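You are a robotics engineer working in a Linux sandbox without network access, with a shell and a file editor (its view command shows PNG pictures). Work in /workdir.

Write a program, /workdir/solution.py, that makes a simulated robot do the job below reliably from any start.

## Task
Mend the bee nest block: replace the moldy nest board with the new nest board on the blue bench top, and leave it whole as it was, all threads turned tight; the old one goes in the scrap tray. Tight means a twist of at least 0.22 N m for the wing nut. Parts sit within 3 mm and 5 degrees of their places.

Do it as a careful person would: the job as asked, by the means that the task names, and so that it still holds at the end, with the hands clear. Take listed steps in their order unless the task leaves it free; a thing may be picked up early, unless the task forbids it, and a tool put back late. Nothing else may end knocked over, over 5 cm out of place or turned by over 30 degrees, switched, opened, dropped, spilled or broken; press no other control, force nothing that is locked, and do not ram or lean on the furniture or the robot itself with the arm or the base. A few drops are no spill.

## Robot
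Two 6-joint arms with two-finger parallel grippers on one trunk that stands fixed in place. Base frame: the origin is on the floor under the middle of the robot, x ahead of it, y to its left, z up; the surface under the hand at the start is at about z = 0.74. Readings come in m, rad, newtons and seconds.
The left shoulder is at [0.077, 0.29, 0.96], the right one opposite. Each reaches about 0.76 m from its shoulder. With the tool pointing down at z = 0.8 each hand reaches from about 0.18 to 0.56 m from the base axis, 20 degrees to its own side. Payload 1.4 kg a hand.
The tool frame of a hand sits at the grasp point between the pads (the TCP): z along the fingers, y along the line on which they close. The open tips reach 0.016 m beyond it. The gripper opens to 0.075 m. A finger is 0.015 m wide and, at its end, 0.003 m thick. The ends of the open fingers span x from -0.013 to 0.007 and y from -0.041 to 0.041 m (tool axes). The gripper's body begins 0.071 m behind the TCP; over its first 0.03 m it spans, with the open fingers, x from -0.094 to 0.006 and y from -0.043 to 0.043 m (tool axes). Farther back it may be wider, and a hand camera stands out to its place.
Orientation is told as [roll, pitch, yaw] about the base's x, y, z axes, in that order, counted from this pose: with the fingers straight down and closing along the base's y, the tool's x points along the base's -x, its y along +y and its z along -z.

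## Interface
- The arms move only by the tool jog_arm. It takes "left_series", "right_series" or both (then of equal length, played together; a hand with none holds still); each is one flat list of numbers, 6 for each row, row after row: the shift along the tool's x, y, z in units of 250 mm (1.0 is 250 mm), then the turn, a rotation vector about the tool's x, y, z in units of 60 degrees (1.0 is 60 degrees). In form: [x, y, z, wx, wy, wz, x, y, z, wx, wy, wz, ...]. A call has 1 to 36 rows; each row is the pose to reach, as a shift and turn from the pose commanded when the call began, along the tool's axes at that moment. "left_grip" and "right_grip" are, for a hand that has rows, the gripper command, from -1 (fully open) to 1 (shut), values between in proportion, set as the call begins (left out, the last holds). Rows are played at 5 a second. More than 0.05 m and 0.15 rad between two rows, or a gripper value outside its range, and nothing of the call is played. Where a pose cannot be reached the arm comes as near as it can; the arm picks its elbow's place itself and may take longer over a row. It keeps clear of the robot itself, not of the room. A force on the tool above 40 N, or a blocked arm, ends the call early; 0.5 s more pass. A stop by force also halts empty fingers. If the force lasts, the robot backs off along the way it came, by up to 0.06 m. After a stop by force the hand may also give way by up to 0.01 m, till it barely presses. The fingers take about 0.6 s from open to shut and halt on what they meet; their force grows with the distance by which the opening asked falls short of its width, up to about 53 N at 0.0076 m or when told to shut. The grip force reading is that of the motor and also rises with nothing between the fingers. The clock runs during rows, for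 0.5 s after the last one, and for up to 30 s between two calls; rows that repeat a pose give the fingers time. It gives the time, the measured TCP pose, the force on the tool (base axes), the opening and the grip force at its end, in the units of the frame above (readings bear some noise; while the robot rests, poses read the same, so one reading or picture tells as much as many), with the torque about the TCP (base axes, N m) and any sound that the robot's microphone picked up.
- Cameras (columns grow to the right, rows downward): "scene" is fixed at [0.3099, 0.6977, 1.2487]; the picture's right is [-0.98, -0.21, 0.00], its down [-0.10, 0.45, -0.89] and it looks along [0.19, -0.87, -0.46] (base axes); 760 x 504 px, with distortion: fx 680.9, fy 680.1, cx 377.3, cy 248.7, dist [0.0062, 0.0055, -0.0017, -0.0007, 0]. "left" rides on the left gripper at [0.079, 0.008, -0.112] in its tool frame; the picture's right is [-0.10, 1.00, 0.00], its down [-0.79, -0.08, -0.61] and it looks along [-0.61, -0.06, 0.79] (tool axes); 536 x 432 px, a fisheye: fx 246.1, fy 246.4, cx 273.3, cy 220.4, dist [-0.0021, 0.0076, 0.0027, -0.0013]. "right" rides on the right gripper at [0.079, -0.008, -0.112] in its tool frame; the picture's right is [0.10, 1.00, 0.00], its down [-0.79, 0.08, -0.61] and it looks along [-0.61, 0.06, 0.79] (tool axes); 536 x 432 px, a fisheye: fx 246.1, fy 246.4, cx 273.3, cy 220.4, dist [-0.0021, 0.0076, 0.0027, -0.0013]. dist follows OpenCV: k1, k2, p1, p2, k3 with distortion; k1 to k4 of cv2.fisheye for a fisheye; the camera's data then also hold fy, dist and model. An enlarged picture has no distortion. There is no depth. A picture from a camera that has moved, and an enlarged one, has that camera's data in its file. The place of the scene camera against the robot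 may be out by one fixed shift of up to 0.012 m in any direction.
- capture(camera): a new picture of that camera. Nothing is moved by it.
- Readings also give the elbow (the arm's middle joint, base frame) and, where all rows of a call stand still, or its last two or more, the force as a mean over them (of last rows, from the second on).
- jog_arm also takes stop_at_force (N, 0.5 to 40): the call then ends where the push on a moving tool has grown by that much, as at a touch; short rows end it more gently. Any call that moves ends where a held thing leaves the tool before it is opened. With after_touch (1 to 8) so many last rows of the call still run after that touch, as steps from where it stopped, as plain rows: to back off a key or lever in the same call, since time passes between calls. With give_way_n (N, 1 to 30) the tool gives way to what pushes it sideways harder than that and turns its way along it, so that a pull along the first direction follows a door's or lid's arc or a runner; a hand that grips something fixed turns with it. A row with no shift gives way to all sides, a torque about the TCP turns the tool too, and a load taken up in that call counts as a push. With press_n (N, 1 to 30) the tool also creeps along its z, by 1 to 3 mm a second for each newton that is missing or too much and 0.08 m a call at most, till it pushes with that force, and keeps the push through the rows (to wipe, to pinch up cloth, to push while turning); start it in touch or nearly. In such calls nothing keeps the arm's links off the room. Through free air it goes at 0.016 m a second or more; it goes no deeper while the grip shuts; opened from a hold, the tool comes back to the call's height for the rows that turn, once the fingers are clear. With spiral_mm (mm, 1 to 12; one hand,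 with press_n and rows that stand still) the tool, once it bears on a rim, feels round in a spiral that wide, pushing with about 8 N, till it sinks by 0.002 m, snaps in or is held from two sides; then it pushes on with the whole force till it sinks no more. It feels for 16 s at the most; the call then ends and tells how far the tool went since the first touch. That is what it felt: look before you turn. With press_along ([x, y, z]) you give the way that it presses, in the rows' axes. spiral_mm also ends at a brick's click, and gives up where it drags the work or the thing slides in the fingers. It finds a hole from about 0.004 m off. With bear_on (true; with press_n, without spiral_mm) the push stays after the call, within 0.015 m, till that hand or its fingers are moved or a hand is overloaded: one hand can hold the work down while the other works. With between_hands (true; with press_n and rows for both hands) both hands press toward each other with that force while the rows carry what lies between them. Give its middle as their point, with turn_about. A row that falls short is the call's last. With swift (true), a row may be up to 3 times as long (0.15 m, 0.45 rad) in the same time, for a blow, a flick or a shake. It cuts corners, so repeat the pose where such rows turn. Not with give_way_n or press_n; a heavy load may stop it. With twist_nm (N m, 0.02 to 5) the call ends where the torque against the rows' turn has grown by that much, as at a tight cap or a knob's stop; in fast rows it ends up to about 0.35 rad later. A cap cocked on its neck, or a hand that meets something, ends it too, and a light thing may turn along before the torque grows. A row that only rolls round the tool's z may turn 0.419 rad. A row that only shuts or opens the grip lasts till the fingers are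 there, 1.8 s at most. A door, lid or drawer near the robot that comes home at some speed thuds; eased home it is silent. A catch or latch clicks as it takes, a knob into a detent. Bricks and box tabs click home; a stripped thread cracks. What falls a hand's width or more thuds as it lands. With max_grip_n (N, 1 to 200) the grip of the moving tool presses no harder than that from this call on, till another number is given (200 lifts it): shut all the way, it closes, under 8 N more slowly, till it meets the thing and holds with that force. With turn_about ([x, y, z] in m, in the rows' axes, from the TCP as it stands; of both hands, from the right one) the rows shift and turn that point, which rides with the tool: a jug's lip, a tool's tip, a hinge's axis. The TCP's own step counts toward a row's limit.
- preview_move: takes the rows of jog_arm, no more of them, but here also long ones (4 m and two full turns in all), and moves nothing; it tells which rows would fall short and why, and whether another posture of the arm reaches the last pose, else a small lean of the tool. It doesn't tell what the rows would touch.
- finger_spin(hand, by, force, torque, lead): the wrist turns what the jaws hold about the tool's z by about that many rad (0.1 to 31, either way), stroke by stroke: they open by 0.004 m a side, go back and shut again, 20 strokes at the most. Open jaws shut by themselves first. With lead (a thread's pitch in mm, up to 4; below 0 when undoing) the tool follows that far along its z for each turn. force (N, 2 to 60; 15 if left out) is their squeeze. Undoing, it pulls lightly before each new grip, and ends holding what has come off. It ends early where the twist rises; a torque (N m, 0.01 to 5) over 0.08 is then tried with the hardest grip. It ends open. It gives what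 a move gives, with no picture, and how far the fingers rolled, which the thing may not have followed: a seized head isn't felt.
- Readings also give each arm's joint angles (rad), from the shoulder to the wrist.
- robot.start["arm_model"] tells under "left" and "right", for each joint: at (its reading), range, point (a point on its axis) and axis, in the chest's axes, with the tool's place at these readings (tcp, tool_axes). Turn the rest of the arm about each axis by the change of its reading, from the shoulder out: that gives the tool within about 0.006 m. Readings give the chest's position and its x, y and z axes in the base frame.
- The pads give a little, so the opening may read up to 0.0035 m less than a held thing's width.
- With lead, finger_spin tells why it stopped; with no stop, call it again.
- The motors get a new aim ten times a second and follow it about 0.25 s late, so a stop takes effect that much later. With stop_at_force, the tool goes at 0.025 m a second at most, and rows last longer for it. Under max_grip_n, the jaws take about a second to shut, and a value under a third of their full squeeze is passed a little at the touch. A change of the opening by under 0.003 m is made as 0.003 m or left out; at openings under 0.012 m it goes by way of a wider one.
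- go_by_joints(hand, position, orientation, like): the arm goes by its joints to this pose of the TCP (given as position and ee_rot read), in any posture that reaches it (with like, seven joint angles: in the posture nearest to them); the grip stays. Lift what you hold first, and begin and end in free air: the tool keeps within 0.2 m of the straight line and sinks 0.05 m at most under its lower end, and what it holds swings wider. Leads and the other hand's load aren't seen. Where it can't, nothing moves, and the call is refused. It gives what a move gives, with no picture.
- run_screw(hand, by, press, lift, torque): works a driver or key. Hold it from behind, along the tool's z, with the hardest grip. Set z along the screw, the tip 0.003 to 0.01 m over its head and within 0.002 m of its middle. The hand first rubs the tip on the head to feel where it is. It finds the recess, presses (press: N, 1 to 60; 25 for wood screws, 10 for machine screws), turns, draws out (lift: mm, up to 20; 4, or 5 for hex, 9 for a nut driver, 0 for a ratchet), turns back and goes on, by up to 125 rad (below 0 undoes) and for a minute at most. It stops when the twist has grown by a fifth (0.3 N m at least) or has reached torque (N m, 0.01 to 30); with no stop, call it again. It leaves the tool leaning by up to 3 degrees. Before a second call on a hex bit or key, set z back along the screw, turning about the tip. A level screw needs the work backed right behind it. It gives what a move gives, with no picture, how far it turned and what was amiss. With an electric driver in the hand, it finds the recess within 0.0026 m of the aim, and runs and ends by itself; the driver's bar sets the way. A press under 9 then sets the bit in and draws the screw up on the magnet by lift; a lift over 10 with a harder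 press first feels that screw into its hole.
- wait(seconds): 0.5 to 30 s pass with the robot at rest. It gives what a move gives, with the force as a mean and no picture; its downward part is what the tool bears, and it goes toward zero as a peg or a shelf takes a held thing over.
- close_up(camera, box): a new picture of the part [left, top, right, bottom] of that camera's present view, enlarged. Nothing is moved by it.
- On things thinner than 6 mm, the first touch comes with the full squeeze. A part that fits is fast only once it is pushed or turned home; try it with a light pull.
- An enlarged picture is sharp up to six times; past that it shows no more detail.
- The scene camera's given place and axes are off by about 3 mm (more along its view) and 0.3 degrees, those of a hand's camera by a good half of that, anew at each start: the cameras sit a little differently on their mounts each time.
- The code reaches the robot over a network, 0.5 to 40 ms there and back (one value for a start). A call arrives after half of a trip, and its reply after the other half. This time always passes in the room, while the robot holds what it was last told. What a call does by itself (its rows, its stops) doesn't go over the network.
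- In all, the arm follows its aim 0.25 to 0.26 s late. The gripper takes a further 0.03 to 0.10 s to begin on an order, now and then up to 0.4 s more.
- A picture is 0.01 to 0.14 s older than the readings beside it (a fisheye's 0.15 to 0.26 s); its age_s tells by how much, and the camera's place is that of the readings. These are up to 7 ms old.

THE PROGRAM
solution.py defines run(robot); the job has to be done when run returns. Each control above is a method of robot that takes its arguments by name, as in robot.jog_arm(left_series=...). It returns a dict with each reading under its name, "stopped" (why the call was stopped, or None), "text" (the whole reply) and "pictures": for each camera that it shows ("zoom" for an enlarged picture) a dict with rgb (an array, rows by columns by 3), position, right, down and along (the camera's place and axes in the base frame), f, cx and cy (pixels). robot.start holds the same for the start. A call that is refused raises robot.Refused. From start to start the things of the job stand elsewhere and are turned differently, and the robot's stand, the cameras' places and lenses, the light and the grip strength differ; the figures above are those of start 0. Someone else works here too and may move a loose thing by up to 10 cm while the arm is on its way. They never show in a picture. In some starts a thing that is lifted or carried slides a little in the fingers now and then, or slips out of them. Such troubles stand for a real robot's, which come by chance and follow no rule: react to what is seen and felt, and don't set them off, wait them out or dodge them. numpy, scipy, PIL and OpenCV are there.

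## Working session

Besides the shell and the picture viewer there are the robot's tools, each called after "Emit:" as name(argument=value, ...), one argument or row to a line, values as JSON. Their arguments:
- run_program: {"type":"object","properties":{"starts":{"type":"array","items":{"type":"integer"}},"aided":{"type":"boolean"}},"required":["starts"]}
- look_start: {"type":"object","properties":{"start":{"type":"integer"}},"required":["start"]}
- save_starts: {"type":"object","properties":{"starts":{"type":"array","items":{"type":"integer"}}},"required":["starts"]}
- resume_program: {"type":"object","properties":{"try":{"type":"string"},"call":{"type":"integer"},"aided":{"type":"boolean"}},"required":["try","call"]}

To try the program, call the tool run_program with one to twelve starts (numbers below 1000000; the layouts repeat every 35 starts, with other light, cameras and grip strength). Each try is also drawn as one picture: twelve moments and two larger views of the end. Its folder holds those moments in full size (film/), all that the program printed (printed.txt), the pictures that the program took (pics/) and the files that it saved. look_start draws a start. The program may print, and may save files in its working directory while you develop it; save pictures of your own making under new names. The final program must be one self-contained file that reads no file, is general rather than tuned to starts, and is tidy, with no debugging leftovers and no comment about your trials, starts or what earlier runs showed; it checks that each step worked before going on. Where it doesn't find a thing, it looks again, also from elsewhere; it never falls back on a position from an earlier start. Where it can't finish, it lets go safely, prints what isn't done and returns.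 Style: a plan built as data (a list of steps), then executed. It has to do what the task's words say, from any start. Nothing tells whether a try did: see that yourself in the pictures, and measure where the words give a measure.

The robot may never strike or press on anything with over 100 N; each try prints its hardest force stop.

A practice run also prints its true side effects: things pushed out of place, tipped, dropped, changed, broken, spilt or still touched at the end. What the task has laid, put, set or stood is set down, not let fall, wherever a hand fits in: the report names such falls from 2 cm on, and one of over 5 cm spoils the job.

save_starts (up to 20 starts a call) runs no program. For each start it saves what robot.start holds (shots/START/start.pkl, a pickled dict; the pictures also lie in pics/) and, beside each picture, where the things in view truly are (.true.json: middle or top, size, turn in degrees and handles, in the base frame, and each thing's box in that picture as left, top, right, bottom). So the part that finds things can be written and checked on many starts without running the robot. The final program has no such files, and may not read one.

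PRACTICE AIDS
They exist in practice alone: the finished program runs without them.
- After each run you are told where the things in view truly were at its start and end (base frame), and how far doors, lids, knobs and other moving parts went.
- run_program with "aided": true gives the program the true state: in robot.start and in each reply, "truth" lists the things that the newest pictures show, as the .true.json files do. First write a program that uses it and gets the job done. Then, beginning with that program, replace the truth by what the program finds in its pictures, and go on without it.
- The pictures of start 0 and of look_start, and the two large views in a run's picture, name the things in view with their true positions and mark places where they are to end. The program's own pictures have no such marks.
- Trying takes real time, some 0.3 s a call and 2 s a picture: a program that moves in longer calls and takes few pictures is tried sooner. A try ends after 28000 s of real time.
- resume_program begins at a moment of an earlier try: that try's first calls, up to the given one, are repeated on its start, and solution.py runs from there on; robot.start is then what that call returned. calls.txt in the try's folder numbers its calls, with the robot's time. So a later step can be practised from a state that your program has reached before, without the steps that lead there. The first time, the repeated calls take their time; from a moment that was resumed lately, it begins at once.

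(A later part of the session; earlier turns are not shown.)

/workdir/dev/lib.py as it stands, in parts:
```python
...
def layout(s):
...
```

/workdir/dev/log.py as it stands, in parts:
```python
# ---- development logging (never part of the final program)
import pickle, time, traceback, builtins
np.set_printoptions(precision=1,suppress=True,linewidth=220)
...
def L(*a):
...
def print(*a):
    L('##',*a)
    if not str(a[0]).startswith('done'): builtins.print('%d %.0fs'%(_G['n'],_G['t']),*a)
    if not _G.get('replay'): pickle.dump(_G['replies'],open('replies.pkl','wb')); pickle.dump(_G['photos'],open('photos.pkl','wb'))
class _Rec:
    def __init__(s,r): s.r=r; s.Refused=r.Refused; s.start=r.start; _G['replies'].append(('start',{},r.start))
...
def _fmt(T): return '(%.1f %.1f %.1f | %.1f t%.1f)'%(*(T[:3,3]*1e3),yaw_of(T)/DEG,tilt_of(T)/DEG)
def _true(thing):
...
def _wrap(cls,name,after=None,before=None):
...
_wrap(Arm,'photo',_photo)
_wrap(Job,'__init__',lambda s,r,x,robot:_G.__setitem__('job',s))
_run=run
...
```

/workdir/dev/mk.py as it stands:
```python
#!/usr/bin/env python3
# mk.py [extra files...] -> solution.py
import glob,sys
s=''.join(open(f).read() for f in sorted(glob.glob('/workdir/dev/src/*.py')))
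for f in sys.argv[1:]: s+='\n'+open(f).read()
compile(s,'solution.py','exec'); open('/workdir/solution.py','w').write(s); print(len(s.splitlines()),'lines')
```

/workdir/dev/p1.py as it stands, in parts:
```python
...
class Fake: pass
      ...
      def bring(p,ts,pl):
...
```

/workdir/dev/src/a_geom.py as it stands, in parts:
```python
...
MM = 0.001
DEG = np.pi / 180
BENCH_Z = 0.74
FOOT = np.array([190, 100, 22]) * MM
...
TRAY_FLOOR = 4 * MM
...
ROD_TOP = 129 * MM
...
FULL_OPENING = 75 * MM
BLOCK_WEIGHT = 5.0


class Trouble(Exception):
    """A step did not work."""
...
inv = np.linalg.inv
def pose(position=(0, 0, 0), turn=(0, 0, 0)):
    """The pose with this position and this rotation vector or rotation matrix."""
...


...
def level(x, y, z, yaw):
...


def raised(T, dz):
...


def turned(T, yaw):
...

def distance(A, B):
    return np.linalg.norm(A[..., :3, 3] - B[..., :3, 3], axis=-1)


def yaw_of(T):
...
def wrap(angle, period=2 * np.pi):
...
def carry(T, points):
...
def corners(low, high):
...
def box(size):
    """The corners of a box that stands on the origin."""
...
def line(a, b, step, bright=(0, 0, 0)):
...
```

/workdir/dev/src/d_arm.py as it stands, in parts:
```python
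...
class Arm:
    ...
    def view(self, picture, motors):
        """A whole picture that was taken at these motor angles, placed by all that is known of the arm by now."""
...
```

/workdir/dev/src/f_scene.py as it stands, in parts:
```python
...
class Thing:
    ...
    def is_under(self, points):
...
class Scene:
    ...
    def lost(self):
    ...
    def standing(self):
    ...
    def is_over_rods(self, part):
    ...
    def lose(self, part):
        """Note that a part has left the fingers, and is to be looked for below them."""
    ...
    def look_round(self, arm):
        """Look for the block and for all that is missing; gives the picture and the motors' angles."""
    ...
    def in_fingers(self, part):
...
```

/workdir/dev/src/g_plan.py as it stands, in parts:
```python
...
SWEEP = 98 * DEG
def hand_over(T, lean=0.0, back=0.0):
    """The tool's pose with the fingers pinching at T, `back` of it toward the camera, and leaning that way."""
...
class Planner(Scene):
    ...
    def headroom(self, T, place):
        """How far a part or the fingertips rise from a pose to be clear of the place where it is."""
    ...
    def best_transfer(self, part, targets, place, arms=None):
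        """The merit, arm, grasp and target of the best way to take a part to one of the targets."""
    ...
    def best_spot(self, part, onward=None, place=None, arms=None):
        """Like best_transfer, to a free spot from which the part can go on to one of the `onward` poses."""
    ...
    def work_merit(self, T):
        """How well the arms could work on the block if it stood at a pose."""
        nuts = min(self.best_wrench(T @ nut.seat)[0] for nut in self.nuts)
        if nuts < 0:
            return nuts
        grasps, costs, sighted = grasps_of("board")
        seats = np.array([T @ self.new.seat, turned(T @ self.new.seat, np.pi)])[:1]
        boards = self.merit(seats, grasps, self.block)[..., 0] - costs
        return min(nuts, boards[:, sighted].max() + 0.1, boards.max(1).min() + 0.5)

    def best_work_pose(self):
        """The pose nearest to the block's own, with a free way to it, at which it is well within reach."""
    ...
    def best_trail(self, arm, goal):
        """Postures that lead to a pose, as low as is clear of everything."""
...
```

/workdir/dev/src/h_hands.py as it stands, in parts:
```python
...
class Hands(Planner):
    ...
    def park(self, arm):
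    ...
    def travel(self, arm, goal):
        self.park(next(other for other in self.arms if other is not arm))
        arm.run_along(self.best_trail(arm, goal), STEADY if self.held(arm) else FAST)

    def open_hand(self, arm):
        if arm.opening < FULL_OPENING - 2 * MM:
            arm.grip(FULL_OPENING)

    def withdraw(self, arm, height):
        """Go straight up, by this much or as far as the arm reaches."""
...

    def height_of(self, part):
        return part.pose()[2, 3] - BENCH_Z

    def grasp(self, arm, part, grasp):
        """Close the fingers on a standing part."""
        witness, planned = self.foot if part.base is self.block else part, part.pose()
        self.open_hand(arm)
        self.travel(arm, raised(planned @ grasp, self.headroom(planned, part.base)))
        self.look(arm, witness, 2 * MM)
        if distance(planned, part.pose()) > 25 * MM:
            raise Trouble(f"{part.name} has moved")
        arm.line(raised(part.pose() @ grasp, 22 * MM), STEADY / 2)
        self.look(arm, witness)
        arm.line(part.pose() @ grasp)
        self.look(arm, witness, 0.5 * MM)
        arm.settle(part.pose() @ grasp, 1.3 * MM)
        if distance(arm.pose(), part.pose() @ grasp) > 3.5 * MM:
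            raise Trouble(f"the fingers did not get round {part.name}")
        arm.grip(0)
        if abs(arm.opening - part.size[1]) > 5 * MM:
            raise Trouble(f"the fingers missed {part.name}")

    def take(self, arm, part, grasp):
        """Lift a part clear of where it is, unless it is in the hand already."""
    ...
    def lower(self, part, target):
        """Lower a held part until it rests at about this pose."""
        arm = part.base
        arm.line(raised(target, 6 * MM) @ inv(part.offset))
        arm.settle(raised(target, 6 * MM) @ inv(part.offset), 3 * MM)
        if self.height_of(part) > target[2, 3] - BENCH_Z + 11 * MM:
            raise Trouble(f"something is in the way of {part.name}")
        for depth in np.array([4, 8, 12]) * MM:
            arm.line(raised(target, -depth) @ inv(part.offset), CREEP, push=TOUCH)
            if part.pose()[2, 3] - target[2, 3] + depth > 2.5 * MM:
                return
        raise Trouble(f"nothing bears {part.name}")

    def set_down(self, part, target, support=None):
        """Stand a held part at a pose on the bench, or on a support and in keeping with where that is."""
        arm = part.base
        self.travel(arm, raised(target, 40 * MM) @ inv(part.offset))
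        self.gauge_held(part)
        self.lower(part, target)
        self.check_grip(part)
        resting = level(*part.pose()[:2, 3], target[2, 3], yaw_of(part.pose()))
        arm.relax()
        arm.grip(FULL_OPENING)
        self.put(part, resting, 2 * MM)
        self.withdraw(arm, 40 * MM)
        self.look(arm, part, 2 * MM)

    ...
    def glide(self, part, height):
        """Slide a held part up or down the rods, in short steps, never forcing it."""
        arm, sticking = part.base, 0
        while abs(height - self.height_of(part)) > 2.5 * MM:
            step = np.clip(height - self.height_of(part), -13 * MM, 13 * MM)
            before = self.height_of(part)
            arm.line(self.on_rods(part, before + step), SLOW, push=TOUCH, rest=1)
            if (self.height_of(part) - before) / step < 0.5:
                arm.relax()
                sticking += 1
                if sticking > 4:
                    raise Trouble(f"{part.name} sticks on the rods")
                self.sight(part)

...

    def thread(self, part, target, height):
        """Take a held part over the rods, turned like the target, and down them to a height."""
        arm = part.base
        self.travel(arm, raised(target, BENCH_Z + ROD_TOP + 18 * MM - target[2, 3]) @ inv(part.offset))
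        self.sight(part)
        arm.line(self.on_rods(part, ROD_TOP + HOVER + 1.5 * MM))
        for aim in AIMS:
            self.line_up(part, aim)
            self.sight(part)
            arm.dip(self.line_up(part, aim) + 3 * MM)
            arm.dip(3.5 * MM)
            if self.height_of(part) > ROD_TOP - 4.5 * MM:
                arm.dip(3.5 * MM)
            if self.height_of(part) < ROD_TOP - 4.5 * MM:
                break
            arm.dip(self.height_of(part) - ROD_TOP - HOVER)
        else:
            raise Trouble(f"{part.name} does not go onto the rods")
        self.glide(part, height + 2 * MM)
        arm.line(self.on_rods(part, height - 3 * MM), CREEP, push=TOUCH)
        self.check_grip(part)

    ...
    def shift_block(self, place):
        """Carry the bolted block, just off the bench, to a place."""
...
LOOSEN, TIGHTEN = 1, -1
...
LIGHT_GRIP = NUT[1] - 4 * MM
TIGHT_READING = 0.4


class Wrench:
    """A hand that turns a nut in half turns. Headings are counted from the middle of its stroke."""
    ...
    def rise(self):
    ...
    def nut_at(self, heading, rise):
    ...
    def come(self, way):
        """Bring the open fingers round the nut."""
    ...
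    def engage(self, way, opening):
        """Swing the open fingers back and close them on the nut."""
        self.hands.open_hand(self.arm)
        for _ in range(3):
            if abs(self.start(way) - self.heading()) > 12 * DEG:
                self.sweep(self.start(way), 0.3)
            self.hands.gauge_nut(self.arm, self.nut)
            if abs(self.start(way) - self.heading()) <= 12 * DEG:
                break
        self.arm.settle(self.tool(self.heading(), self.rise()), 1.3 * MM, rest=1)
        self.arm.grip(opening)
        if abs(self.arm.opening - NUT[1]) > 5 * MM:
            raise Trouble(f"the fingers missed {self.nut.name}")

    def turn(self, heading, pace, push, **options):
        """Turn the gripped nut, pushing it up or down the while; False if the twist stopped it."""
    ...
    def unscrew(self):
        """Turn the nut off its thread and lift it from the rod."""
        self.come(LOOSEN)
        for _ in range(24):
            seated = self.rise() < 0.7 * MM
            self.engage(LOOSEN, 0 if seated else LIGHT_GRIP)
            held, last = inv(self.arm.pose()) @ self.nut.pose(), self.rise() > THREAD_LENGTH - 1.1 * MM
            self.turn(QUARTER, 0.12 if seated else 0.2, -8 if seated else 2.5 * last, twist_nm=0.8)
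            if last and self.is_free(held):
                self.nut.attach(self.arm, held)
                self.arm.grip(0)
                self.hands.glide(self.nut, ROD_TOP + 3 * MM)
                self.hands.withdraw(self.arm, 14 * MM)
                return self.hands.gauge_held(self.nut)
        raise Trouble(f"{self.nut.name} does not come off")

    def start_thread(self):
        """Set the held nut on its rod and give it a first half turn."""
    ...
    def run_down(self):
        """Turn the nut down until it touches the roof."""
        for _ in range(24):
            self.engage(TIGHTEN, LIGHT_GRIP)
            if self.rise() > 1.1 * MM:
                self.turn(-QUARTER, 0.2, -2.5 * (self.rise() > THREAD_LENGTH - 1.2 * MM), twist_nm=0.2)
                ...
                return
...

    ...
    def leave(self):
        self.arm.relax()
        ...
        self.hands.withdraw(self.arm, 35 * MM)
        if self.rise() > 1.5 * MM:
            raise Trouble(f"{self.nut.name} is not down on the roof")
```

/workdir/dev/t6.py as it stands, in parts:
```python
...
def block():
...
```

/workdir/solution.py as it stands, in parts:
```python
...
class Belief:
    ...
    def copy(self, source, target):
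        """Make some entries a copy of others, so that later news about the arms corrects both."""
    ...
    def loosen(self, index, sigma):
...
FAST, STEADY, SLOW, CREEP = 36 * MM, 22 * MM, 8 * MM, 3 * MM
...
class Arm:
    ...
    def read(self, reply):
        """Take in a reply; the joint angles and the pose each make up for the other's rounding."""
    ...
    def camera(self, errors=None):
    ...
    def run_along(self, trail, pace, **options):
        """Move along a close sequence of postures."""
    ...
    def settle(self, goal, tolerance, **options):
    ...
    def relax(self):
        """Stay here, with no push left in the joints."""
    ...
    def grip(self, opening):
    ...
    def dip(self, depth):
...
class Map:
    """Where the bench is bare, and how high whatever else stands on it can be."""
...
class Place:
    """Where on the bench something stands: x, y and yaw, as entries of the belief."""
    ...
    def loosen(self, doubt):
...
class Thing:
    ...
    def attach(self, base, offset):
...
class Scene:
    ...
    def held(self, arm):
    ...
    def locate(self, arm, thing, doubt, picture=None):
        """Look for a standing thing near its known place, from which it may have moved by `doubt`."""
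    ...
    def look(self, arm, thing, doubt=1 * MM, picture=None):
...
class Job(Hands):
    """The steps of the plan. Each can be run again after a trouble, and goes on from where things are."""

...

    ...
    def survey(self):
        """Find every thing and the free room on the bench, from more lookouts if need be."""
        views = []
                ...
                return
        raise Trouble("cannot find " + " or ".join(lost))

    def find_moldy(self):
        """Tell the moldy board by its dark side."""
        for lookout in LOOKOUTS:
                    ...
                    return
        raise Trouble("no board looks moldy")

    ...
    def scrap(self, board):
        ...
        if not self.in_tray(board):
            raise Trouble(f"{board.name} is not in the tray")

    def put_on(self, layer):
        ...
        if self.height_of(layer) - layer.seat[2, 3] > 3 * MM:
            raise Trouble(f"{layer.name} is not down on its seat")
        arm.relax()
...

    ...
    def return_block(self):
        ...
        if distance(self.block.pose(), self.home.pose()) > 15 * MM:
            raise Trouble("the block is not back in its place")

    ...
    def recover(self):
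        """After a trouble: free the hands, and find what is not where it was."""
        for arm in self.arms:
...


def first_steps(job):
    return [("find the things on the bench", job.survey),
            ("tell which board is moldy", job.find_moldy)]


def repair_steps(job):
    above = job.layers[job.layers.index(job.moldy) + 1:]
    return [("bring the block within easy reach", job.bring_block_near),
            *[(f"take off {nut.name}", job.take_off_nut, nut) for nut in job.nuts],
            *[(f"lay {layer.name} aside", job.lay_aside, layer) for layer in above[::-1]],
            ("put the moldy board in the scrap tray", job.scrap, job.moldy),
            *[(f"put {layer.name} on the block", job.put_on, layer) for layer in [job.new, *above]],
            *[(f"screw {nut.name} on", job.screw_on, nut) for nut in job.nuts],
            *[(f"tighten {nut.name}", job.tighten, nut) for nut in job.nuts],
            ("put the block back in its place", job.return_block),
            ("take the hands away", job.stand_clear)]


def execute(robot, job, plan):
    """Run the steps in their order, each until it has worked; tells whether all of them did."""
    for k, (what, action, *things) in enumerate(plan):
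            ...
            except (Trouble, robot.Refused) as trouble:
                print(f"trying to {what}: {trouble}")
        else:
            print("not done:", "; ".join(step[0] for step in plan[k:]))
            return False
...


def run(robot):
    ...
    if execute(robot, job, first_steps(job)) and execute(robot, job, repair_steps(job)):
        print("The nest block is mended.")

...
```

```bash
cd /workdir/dev; python3 - <<'EOF'
s=open('src/h_hands.py').read()
def rep(a,b):
    global s
    assert s.count(a)==1,(a,s.count(a)); s=s.replace(a,b)
rep('''        arm.run_along(self.best_trail(arm, goal), STEADY if self.held(arm) else FAST)
''','''        arm.run_along(self.best_trail(arm, goal), STEADY if self.held(arm) else FAST)
        if distance(arm.pose(), goal) > 35 * MM:
            arm.relax()
            raise Trouble(f"something holds the {arm.side} arm back")
''')
rep('''    def height_of(self, part):
        return part.pose()[2, 3] - BENCH_Z

''','')
rep('''        if abs(arm.opening - part.size[1]) > 5 * MM:
            raise Trouble(f"the fingers missed {part.name}")
''','''        if abs(arm.opening - part.size[1]) > 5 * MM:
            witness.missing = True
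            raise Trouble(f"the fingers missed {part.name}")
''')
rep('''        arm.line(raised(target, 6 * MM) @ inv(part.offset))
        arm.settle(raised(target, 6 * MM) @ inv(part.offset), 3 * MM)
        if self.height_of(part) > target[2, 3] - BENCH_Z + 11 * MM:
            raise Trouble(f"something is in the way of {part.name}")
''','''        for gap in (22 * MM, 6 * MM):
            arm.line(raised(target, gap) @ inv(part.offset), rest=1)
            if part.pose()[2, 3] > target[2, 3] + gap + 7 * MM:
                raise Trouble(f"something is in the way of {part.name}")
        arm.settle(raised(target, 6 * MM) @ inv(part.offset), 3 * MM)
''')
rep('''    def set_down(self, part, target, support=None):
        """Stand a held part at a pose on the bench, or on a support and in keeping with where that is."""
''','''    def set_down(self, part, target):
        """Stand a held part at a pose, and see that it stays there."""
''')
rep('''            if (self.height_of(part) - before) / step < 0.5:
''','''            if (self.height_of(part) - before) * np.sign(step) < abs(step) / 2 - 1 * MM:
''')
rep('''            arm.dip(3.5 * MM)
            if self.height_of(part) > ROD_TOP - 4.5 * MM:
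                arm.dip(3.5 * MM)
            if self.height_of(part) < ROD_TOP - 4.5 * MM:
                break
''','''            if self.slips_on(part):
                break
''')
rep('''    def thread(self, part, target, height):
''','''    def slips_on(self, part):
        """Whether light dips take a held part from the tips of the rods down onto them."""
        for k in range(8):
            before = self.height_of(part)
            part.base.dip(3.5 * MM)
            if self.height_of(part) < ROD_TOP - 4.5 * MM:
                return True
            if k and self.height_of(part) > before - 0.6 * MM:
                break
        return False

    def thread(self, part, target, height):
''')
rep("BLOCK_WEIGHT = 5.0\n","")
rep("TIGHT_READING = 0.4\n","TIGHT_READING = 0.4  # N m at the wrist: the 0.22 that is asked for, the joint's own friction and a margin\n")
rep("seated = self.rise() < 0.7 * MM","seated = self.rise() < 0.9 * MM")
rep("if self.rise() > 1.1 * MM:","if self.rise() > 1.0 * MM:")
rep('''        for _ in range(3):
            self.engage(TIGHTEN, 0)
            firm = 0
            for heading in np.arange(self.heading() - 5 * DEG, -SWEEP, -5 * DEG):
                self.turn(heading, 0.1, -12)
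                firm = firm + 1 if abs(self.arm.twist) > TIGHT_READING else 0
                if firm == 2 or abs(self.arm.twist) > 1.3 * TIGHT_READING:
                    return
''','''        for _ in range(5):
            self.engage(TIGHTEN, 0)
            heading, twists = self.heading() - 5 * DEG, [0, 0]
            while heading > -SWEEP:
                self.turn(heading, 0.1, -12)
                twists.append(abs(self.arm.twist))
                if np.mean(twists[-3:]) > TIGHT_READING or np.mean(twists[-2:]) > 1.15 * TIGHT_READING:
                    return
                heading -= (10 if len(twists) > 4 and twists[-1] < 0.28 else 4) * DEG
''')
rep("if self.rise() > 1.5 * MM:","if self.rise() > 1.2 * MM:")
open('src/h_hands.py','w').write(s)
EOF
cat > src/i_job.py <<'EOF'


# ---------------------------------------------------------------- the job

LOOKOUTS = [(0.3, 0.17, 0), (0.27, 0.34, 20), (0.33, 0.06, -22), (0.36, 0.25, 0), (0.2, 0.14, -15)]
TRAY_SPOTS = [(0, 0), (12, 0), (-12, 0), (0, 10), (0, -10), (10, 10), (-10, 10), (10, -10), (-10, -10)]
ATTEMPTS = 6


class Job(Hands):
    """The steps of the plan. Each can be run again after a trouble, and goes on from where things are."""

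    def __init__(self, robot):
        super().__init__(robot)
        self.moldy = None
        self.home = Place(self.belief, np.eye(4))

    def look_from(self, arm, lookout):
        x, y, yaw = lookout
        self.open_hand(arm)
        self.travel(arm, hand_over(level(x, y * arm.sign, 0.99, yaw * DEG * arm.sign), 17 * DEG))
        return self.look_round(arm)

    def survey(self):
        """Find every thing and the free room on the bench, from more lookouts if need be."""
        shots = []
        for lookouts in (LOOKOUTS[:2], LOOKOUTS[2:]):
            if not shots or self.lost() or not all(arm.calibrated for arm in self.arms):
                shots += [(arm, self.look_from(arm, lookout)) for arm in self.arms for lookout in lookouts]
        self.check_found()
        self.map = Map([arm.view(*shot) for arm, shot in shots], self.standing())

    def check_found(self):
        if self.lost():
            raise Trouble("cannot find " + " or ".join(thing.name for thing in self.lost()))

    def dark_board(self):
        """The board in the block whose side is far darker than the others, if there is one."""
        for lookout in LOOKOUTS:
            for arm in self.arms[::-1]:
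                self.look_from(arm, lookout)
                eye = inv(self.block.pose()) @ arm.camera()
                if abs(eye[1, 3]) > 0.1 and self.locate(arm, self.foot, 1 * MM):
                    shades = self.shades(arm)
                    return self.layers[shades.argmin()] if np.diff(np.sort(shades))[0] > 0.4 else None
        raise Trouble("cannot see the side of the block")

    def find_moldy(self):
        self.moldy = self.dark_board()
        if self.moldy is None:
            raise Trouble("no board looks moldy")
        self.moldy.name, self.moldy.hue, self.new.seat = "the moldy board", None, self.moldy.seat
        self.belief.copy(self.block.index, self.home.index)

    def bring_block_near(self):
        goal = self.best_work_pose()
        if distance(goal, self.block.pose()) > 5 * MM:
            self.shift_block(Place(self.belief, goal))

    def take_off_nut(self, nut):
        if nut.base is self.block:
            Wrench(self, nut).unscrew()
        if nut.base in self.arms:
            self.set_down(nut, self.best_spot(nut, arms=[nut.base])[3])

    def lay_aside(self, layer, support):
        """Move a layer from the rods onto the one that was laid aside before it, or else to a free spot."""
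        on_top = support and raised(support.pose(), support.size[2])
        if layer.base is not self.block and layer.base not in self.arms:
            if self.height_of(layer) < 2 * MM or support and distance(layer.pose(), on_top) < 15 * MM:
                return
        merit = -1
        if support:
            merit, arm, grasp, target = self.best_transfer(layer, both_ways(on_top), support.base)
        if merit < 0.1:
            _, arm, grasp, target = self.best_spot(layer, (self.block.pose() @ layer.seat)[None], self.block)
        self.take(arm, layer, grasp)
        self.set_down(layer, target)

    def in_tray(self, board):
        return board.base not in self.arms and self.height_of(board) < 10 * MM and self.tray.is_under(board.corners())

    def scrap(self, board):
        if self.in_tray(board):
            return
        spots = np.vstack([both_ways(level(x * MM, 0, TRAY_FLOOR, yaw * DEG)) for x, yaw in TRAY_SPOTS])
        target = self.bring(board, self.tray.pose() @ spots, self.tray.base)
        arm, spot = board.base, inv(self.tray.pose()) @ target
        self.travel(arm, raised(target, 70 * MM) @ inv(board.offset))
        self.look(arm, self.tray, 3 * MM)
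        self.set_down(board, self.tray.pose() @ spot)
        if not self.in_tray(board):
            raise Trouble(f"{board.name} is not in the tray")

    def is_seated(self, layer):
        return layer.base is self.block and abs(self.height_of(layer) - layer.seat[2, 3]) < 3 * MM

    def put_on(self, layer):
        if self.is_seated(layer):
            return
        seat = self.block.pose() @ layer.seat
        target = self.bring(layer, both_ways(seat) if layer is self.new else seat[None], self.block)
        arm = layer.base
        self.thread(layer, target, layer.seat[2, 3])
        if self.height_of(layer) - layer.seat[2, 3] > 3 * MM:
            raise Trouble(f"{layer.name} is not down on its seat")
        arm.relax()
        arm.grip(FULL_OPENING)
        layer.attach(self.block, layer.seat)
        self.withdraw(arm, self.headroom(seat, self.block))
        self.look(arm, self.foot)

    def fetch_nut(self, wrench):
        """Get a loose nut into the hand that is to turn it, by way of the other hand if need be."""
        nut, arm = wrench.nut, wrench.arm
        grasps = np.array([wrench.grasp, level(0, 0, 0, np.pi) @ wrench.grasp])

        def merits():
            return self.merit(nut.pose()[None], grasps, nut.base)[self.arms.index(arm), :, 0]

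        if nut.base is arm:
            return
        if nut.base in self.arms or merits().max() < 0:
            _, other, grasp, spot = self.best_spot(nut, wrench.nut_at(0, 0)[None], self.block, [arm])
            self.take(other, nut, grasp)
            self.set_down(nut, spot)
        self.take(arm, nut, grasps[merits().argmax()])

    def screw_on(self, nut):
        wrench = Wrench(self, nut)
        if nut.base is self.block:
            wrench.come(TIGHTEN)
        else:
            self.fetch_nut(wrench)
            wrench.start_thread()
        wrench.run_down()
        wrench.leave()

    def tighten(self, nut):
        wrench = Wrench(self, nut)
        wrench.come(TIGHTEN)
        wrench.tighten()
        wrench.leave()

    def return_block(self):
        for _ in range(3):
            if np.abs(carry(self.block.pose(), box(FOOT)) - carry(self.home.pose(), box(FOOT))).max() < 2.5 * MM:
                return
            self.shift_block(self.home)
        if distance(self.block.pose(), self.home.pose()) > 15 * MM:
            raise Trouble("the block is not back in its place")

    def inspect(self):
        if self.dark_board():
            raise Trouble("there is still a dark board in the block")

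    def free_hand(self, arm):
        """Take a hand up from whatever it was at, with its part if it still has it and that comes along."""
        arm.relax()
        part = self.held(arm)
        if part and self.in_fingers(part) and self.is_over_rods(part) and self.height_of(part) < ROD_TOP:
            try:
                self.glide(part, ROD_TOP + 3 * MM)
            except Trouble:
                self.lose(part)
        elif part and not self.in_fingers(part):
            self.lose(part)
        if not self.held(arm):
            self.open_hand(arm)
        if arm.pose()[2, 3] < 0.92:
            self.withdraw(arm, 0.92 - arm.pose()[2, 3])

    def recover(self):
        """After a trouble: free the hands, and find what is not where it was."""
        for arm in self.arms:
            self.free_hand(arm)
        at_home = self.foot.missing and distance(self.block.pose(), self.home.pose()) < 15 * MM
        free = sorted((arm for arm in self.arms if not self.held(arm)), key=lambda arm: arm.pose()[2, 3])
        self.block.loosen(2 * MM)
        if self.lost():
            self.look_round(free[0])
        for lookouts, arm in itertools.product((LOOKOUTS[:2], LOOKOUTS[2:]), free) if self.map else ():
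            for lookout in lookouts:
                if self.lost():
                    self.look_from(arm, lookout)
        if at_home and distance(self.block.pose(), self.home.pose()) > 30 * MM:
            self.belief.copy(self.block.index, self.home.index)
        if self.map:
            self.check_found()

    def stand_clear(self):
        """Put down whatever is still held, and take both hands away."""
        for arm in self.arms:
            self.free_hand(arm)
        for arm in self.arms:
            if self.held(arm):
                self.set_down(self.held(arm), self.best_spot(self.held(arm), arms=[arm])[3])
            self.park(arm)


def first_steps(job):
    return [("find the things on the bench", job.survey),
            ("tell which board is moldy", job.find_moldy)]


def repair_steps(job):
    above = job.layers[:job.layers.index(job.moldy):-1]
    return [("bring the block within easy reach", job.bring_block_near),
            *[(f"take off {nut.name}", job.take_off_nut, nut) for nut in job.nuts],
            *[(f"lay {layer.name} aside", job.lay_aside, layer, support)
              for layer, support in zip(above, [None, *above])],
            ("put the moldy board in the scrap tray", job.scrap, job.moldy),
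            *[(f"put {layer.name} on the block", job.put_on, layer) for layer in [job.new, *above[::-1]]],
            *[(f"screw {nut.name} on", job.screw_on, nut) for nut in job.nuts],
            *[(f"tighten {nut.name}", job.tighten, nut) for nut in job.nuts],
            *[(f"check that {nut.name} is still tight", job.tighten, nut) for nut in job.nuts],
            ("put the block back in its place", job.return_block),
            ("look the block over", job.inspect)]


def last_steps(job):
    return [("take the hands away", job.stand_clear)]


def execute(job, plan):
    """Run the steps in their order, each until it has worked; tells whether all of them did."""
    for k, (what, action, *things) in enumerate(plan):
        for attempt in range(ATTEMPTS):
            try:
                if attempt and action != job.stand_clear:
                    job.recover()
                action(*things)
                print("done:", what)
                break
            except Exception as trouble:
                print(f"trying to {what}: {trouble}")
        else:
            print("not done:", "; ".join(step[0] for step in plan[k:]))
            return False
    return True


def run(robot):
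    job = Job(robot)
    mended = execute(job, first_steps(job)) and execute(job, repair_steps(job))
    execute(job, last_steps(job))
    print("The nest block is mended." if mended else "The nest block is not mended.")
EOF
python3 - <<'EOF'
s=open('/workdir/dev/src/a_geom.py').read()
s=s.replace('''def distance(A, B):''','''def both_ways(T):
    return np.array([T, turned(T, np.pi)])


def distance(A, B):''')
open('/workdir/dev/src/a_geom.py','w').write(s)
s=open('/workdir/dev/src/g_plan.py').read()
s=s.replace('''        seats = np.array([T @ self.new.seat, turned(T @ self.new.seat, np.pi)])[:1]
        boards = self.merit(seats, grasps, self.block)[..., 0] - costs
''','''        boards = self.merit((T @ self.new.seat)[None], grasps, self.block)[..., 0] - costs
''')
open('/workdir/dev/src/g_plan.py','w').write(s)
s=open('/workdir/dev/log.py').read()
s=s.replace("    L('##',*a)\n","    L('##',*a)\n    e=sys.exc_info()[1]\n    if e is not None and not isinstance(e,Trouble): L('EXC',traceback.format_exc()[-900:])\n").replace("import pickle,","import sys, pickle,")
s=s.replace("_wrap(Job,'__init__'","""_wrap(Scene,'spot',lambda s,r,x,arm,t,v:L(' spot?',t.name,arm.side,r,_fmt(t.pose()) if r else '',_true(t) if r else ''))
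_wrap(Scene,'spot_on_rods',lambda s,r,x,arm,t:L(' on rods?',t.name,r,_fmt(t.pose()),_true(t)))
_wrap(Scene,'lose',lambda s,r,x,t:L(' lose',t.name,_fmt(x),'->',_fmt(t.pose()),'block' if t.base is s.block else ''),lambda s,t:t.pose())
_wrap(Job,'__init__'""")
open('/workdir/dev/log.py','w').write(s)
EOF
python3 mk.py log.py; python3 -m pyflakes ../solution.py 2>/dev/null | head; cat p1.py
```

```text
1990 lines
import sys; sys.path.insert(0,'/workdir/dev'); from lib import *
class Fake: pass
def setup(s):
    r=Fake(); r.start=pickle.load(open(f'/workdir/shots/{s}/start.pkl','rb')); J=Job(r); L=layout(s)
    J.block.move(L['foot']); J.foot.missing=False; J.put(J.new,L['board'],0); J.put(J.tray,L['tray'],0); J.moldy=J.layers[2]; J.new.seat=J.moldy.seat
    M=Map.__new__(Map); bx=L['foot'][0,3]; X,Y=GRID[...,0],GRID[...,1]
    M.bare=(X>bx-.19)&(X<bx+.21)&(Y>-.33)&(Y<.45); M.room=ndimage.distance_transform_edt(M.bare)*CELL; M.gaps=np.full(GRID.shape[:2]+(16,),1.); J.map=M
    return J
def fmt(T): return '(%.0f,%.0f,%.0f)'%(T[0,3]*1e3,T[1,3]*1e3,yaw_of(T)/DEG)
if __name__=='__main__':
  for s in map(int,sys.argv[1:]):
    J=setup(s); t=time.time(); o=f'{s} {fmt(J.block.pose())} wm %.2f'%J.work_merit(J.block.pose())
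    W=J.best_work_pose(); o+=' ->%s %.2f'%(((W-J.block.pose())[:2,3]*1e3).round(),J.work_merit(W)); J.block.move(W); o+=' t%.1f'%(time.time()-t)
    try:
      for n in J.nuts:
        w=Wrench(J,n); n.attach(w.arm,inv(w.grasp)); w.arm.motors=w.arm.chain.inverse(w.tool(QUARTER,.03)); T=J.best_nut_spot(n); J.put(n,T,0); o+=' | n %s %s'%(w.arm.side[0],fmt(T))
      o+=' t%.1f'%(time.time()-t)
      top=None
      for l in J.layers[:2:-1]:
        if top is None: m,a,g,T=J.best_spot(l,(J.block.pose()@l.seat)[None],J.block); o+=' | pile %s'%fmt(T)
        else: u=raised(top.pose(),top.size[2]); m,a,g,T=J.best_transfer(l,np.array([u,turned(u,np.pi)]),top.base)
        o+=' %s%.2f'%(a.side[0],m); J.put(l,T,0); top=l
      o+=' t%.1f'%(time.time()-t)
      spots=np.array([level(x * MM, 0, TRAY_FLOOR, (yaw + flip) * DEG) for flip in (0, 180) for x, yaw in ((0, 0), (12, 0), (-12, 0), (0, 10), (0, -10), (10, 10), (-10, 10),(10, -10), (-10, -10))])
      def bring(p,ts,pl):
        m,a,g,T=J.best_transfer(p,ts,pl); o='%s%.2f'%(a.side[0] if a else '-',m)
        if m<.25:
            d,a,g,S=J.best_spot(p,ts,pl); o+=' via %s%.2f %s'%(a.side[0],d,fmt(S))
            if d>m+.1: J.put(p,S,0); m,a,g,T=J.best_transfer(p,ts,pl); o+=' %s%.2f'%(a.side[0],m)
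        return T,o
      T,x=bring(J.moldy,J.tray.pose()@spots,J.tray.base); o+=' | tray '+x; J.put(J.moldy,T,0)
      for l in [J.new]+J.layers[3:]:
        seat=J.block.pose()@l.seat; T,x=bring(l,np.array([seat,turned(seat,np.pi)] if l is J.new else [seat]),J.block); o+=' | '+x; l.attach(J.block,l.seat)
    except Trouble as e: o+=' !! %s'%e
    print(o,'t%.1f'%(time.time()-t),flush=True)
```

```bash
cd /workdir/dev; python3 - <<'EOF'
from lib import *
for s in range(35):
    L=layout(s); print(s,' '.join('%s(%.0f,%.0f,%.0f)'%(k[0],T[0,3]*1e3,T[1,3]*1e3,wrap(yaw_of(T),np.pi)/DEG) for k,T in L.items()),end=' | ' if s%2==0 else '\n')
EOF
sed -i 's/T=J.best_nut_spot(n)/T=J.best_spot(n,arms=[n.base])[3]/' p1.py; echo; python3 p1.py 0 5
```

```text
0 f(455,35,60) b(565,191,2) t(561,-200,-28) | 1 f(405,85,60) b(375,272,26) t(394,-133,-4)
2 f(405,85,60) b(393,307,-22) t(460,-147,-18) | 3 f(455,135,60) b(436,335,37) t(484,-138,-2)
4 f(405,-65,60) b(436,206,-59) t(424,-326,-10) | 5 f(505,85,60) b(509,301,27) t(454,-112,-5)
6 f(405,-65,60) b(458,150,-69) t(401,-327,-2) | 7 f(405,-15,60) b(419,199,48) t(355,-292,13)
8 f(405,35,60) b(349,294,5) t(439,-235,-7) | 9 f(455,85,60) b(486,276,26) t(422,-178,4)
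10 f(455,-65,60) b(459,123,-11) t(463,-318,-20) | 11 f(405,35,60) b(317,278,83) t(351,-242,11)
12 f(455,-65,60) b(429,157,64) t(407,-334,20) | 13 f(405,85,60) b(441,246,-6) t(366,-144,17)
14 f(505,85,60) b(451,322,-14) t(537,-199,-2) | 15 f(455,-15,60) b(548,159,-18) t(427,-261,-5)
16 f(505,135,60) b(605,367,4) t(469,-144,22) | 17 f(455,85,60) b(500,267,-14) t(507,-140,6)
18 f(505,135,60) b(458,361,-82) t(478,-116,-19) | 19 f(405,-15,60) b(390,189,-60) t(525,-270,11)
20 f(405,-15,60) b(475,204,22) t(492,-267,-18) | 21 f(355,85,60) b(348,283,34) t(456,-143,1)
22 f(455,-65,60) b(525,107,16) t(419,-304,-20) | 23 f(455,85,60) b(388,389,-70) t(453,-123,4)
24 f(405,35,60) b(474,254,51) t(421,-232,15) | 25 f(505,-65,60) b(428,141,-6) t(539,-292,17)
26 f(505,35,60) b(493,258,-31) t(563,-239,32) | 27 f(405,-65,60) b(525,129,-7) t(493,-326,2)
28 f(455,35,60) b(544,271,-3) t(462,-227,11) | 29 f(455,35,60) b(506,238,-72) t(419,-233,23)
30 f(405,-65,60) b(559,110,78) t(434,-299,32) | 31 f(405,-65,60) b(446,136,12) t(356,-339,10)
32 f(405,85,60) b(509,315,-43) t(462,-165,-2) | 33 f(455,85,60) b(519,395,-83) t(428,-175,-16)
34 f(405,35,60) b(370,234,13) t(371,-246,24) | 
0 (455,35,60) wm 0.75 ->[0. 0.] 0.75 t0.1 | n l (400,160,60) | n r (360,-100,140) t1.2 | pile (360,240,60) l0.76 l0.86 l0.86 t4.6 | tray r1.00 | l0.86 | l0.86 | l0.86 | l0.86 t4.9
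5 (505,85,60) wm -1.01 ->[-30.   0.] 0.85 t0.5 | n l (560,220,100) | n l (360,120,60) t1.6 | pile (420,400,0) l0.84 l1.00 l1.00 t3.1 | tray r1.00 | l1.00 | l1.00 | l1.00 | l1.00 t3.3
```

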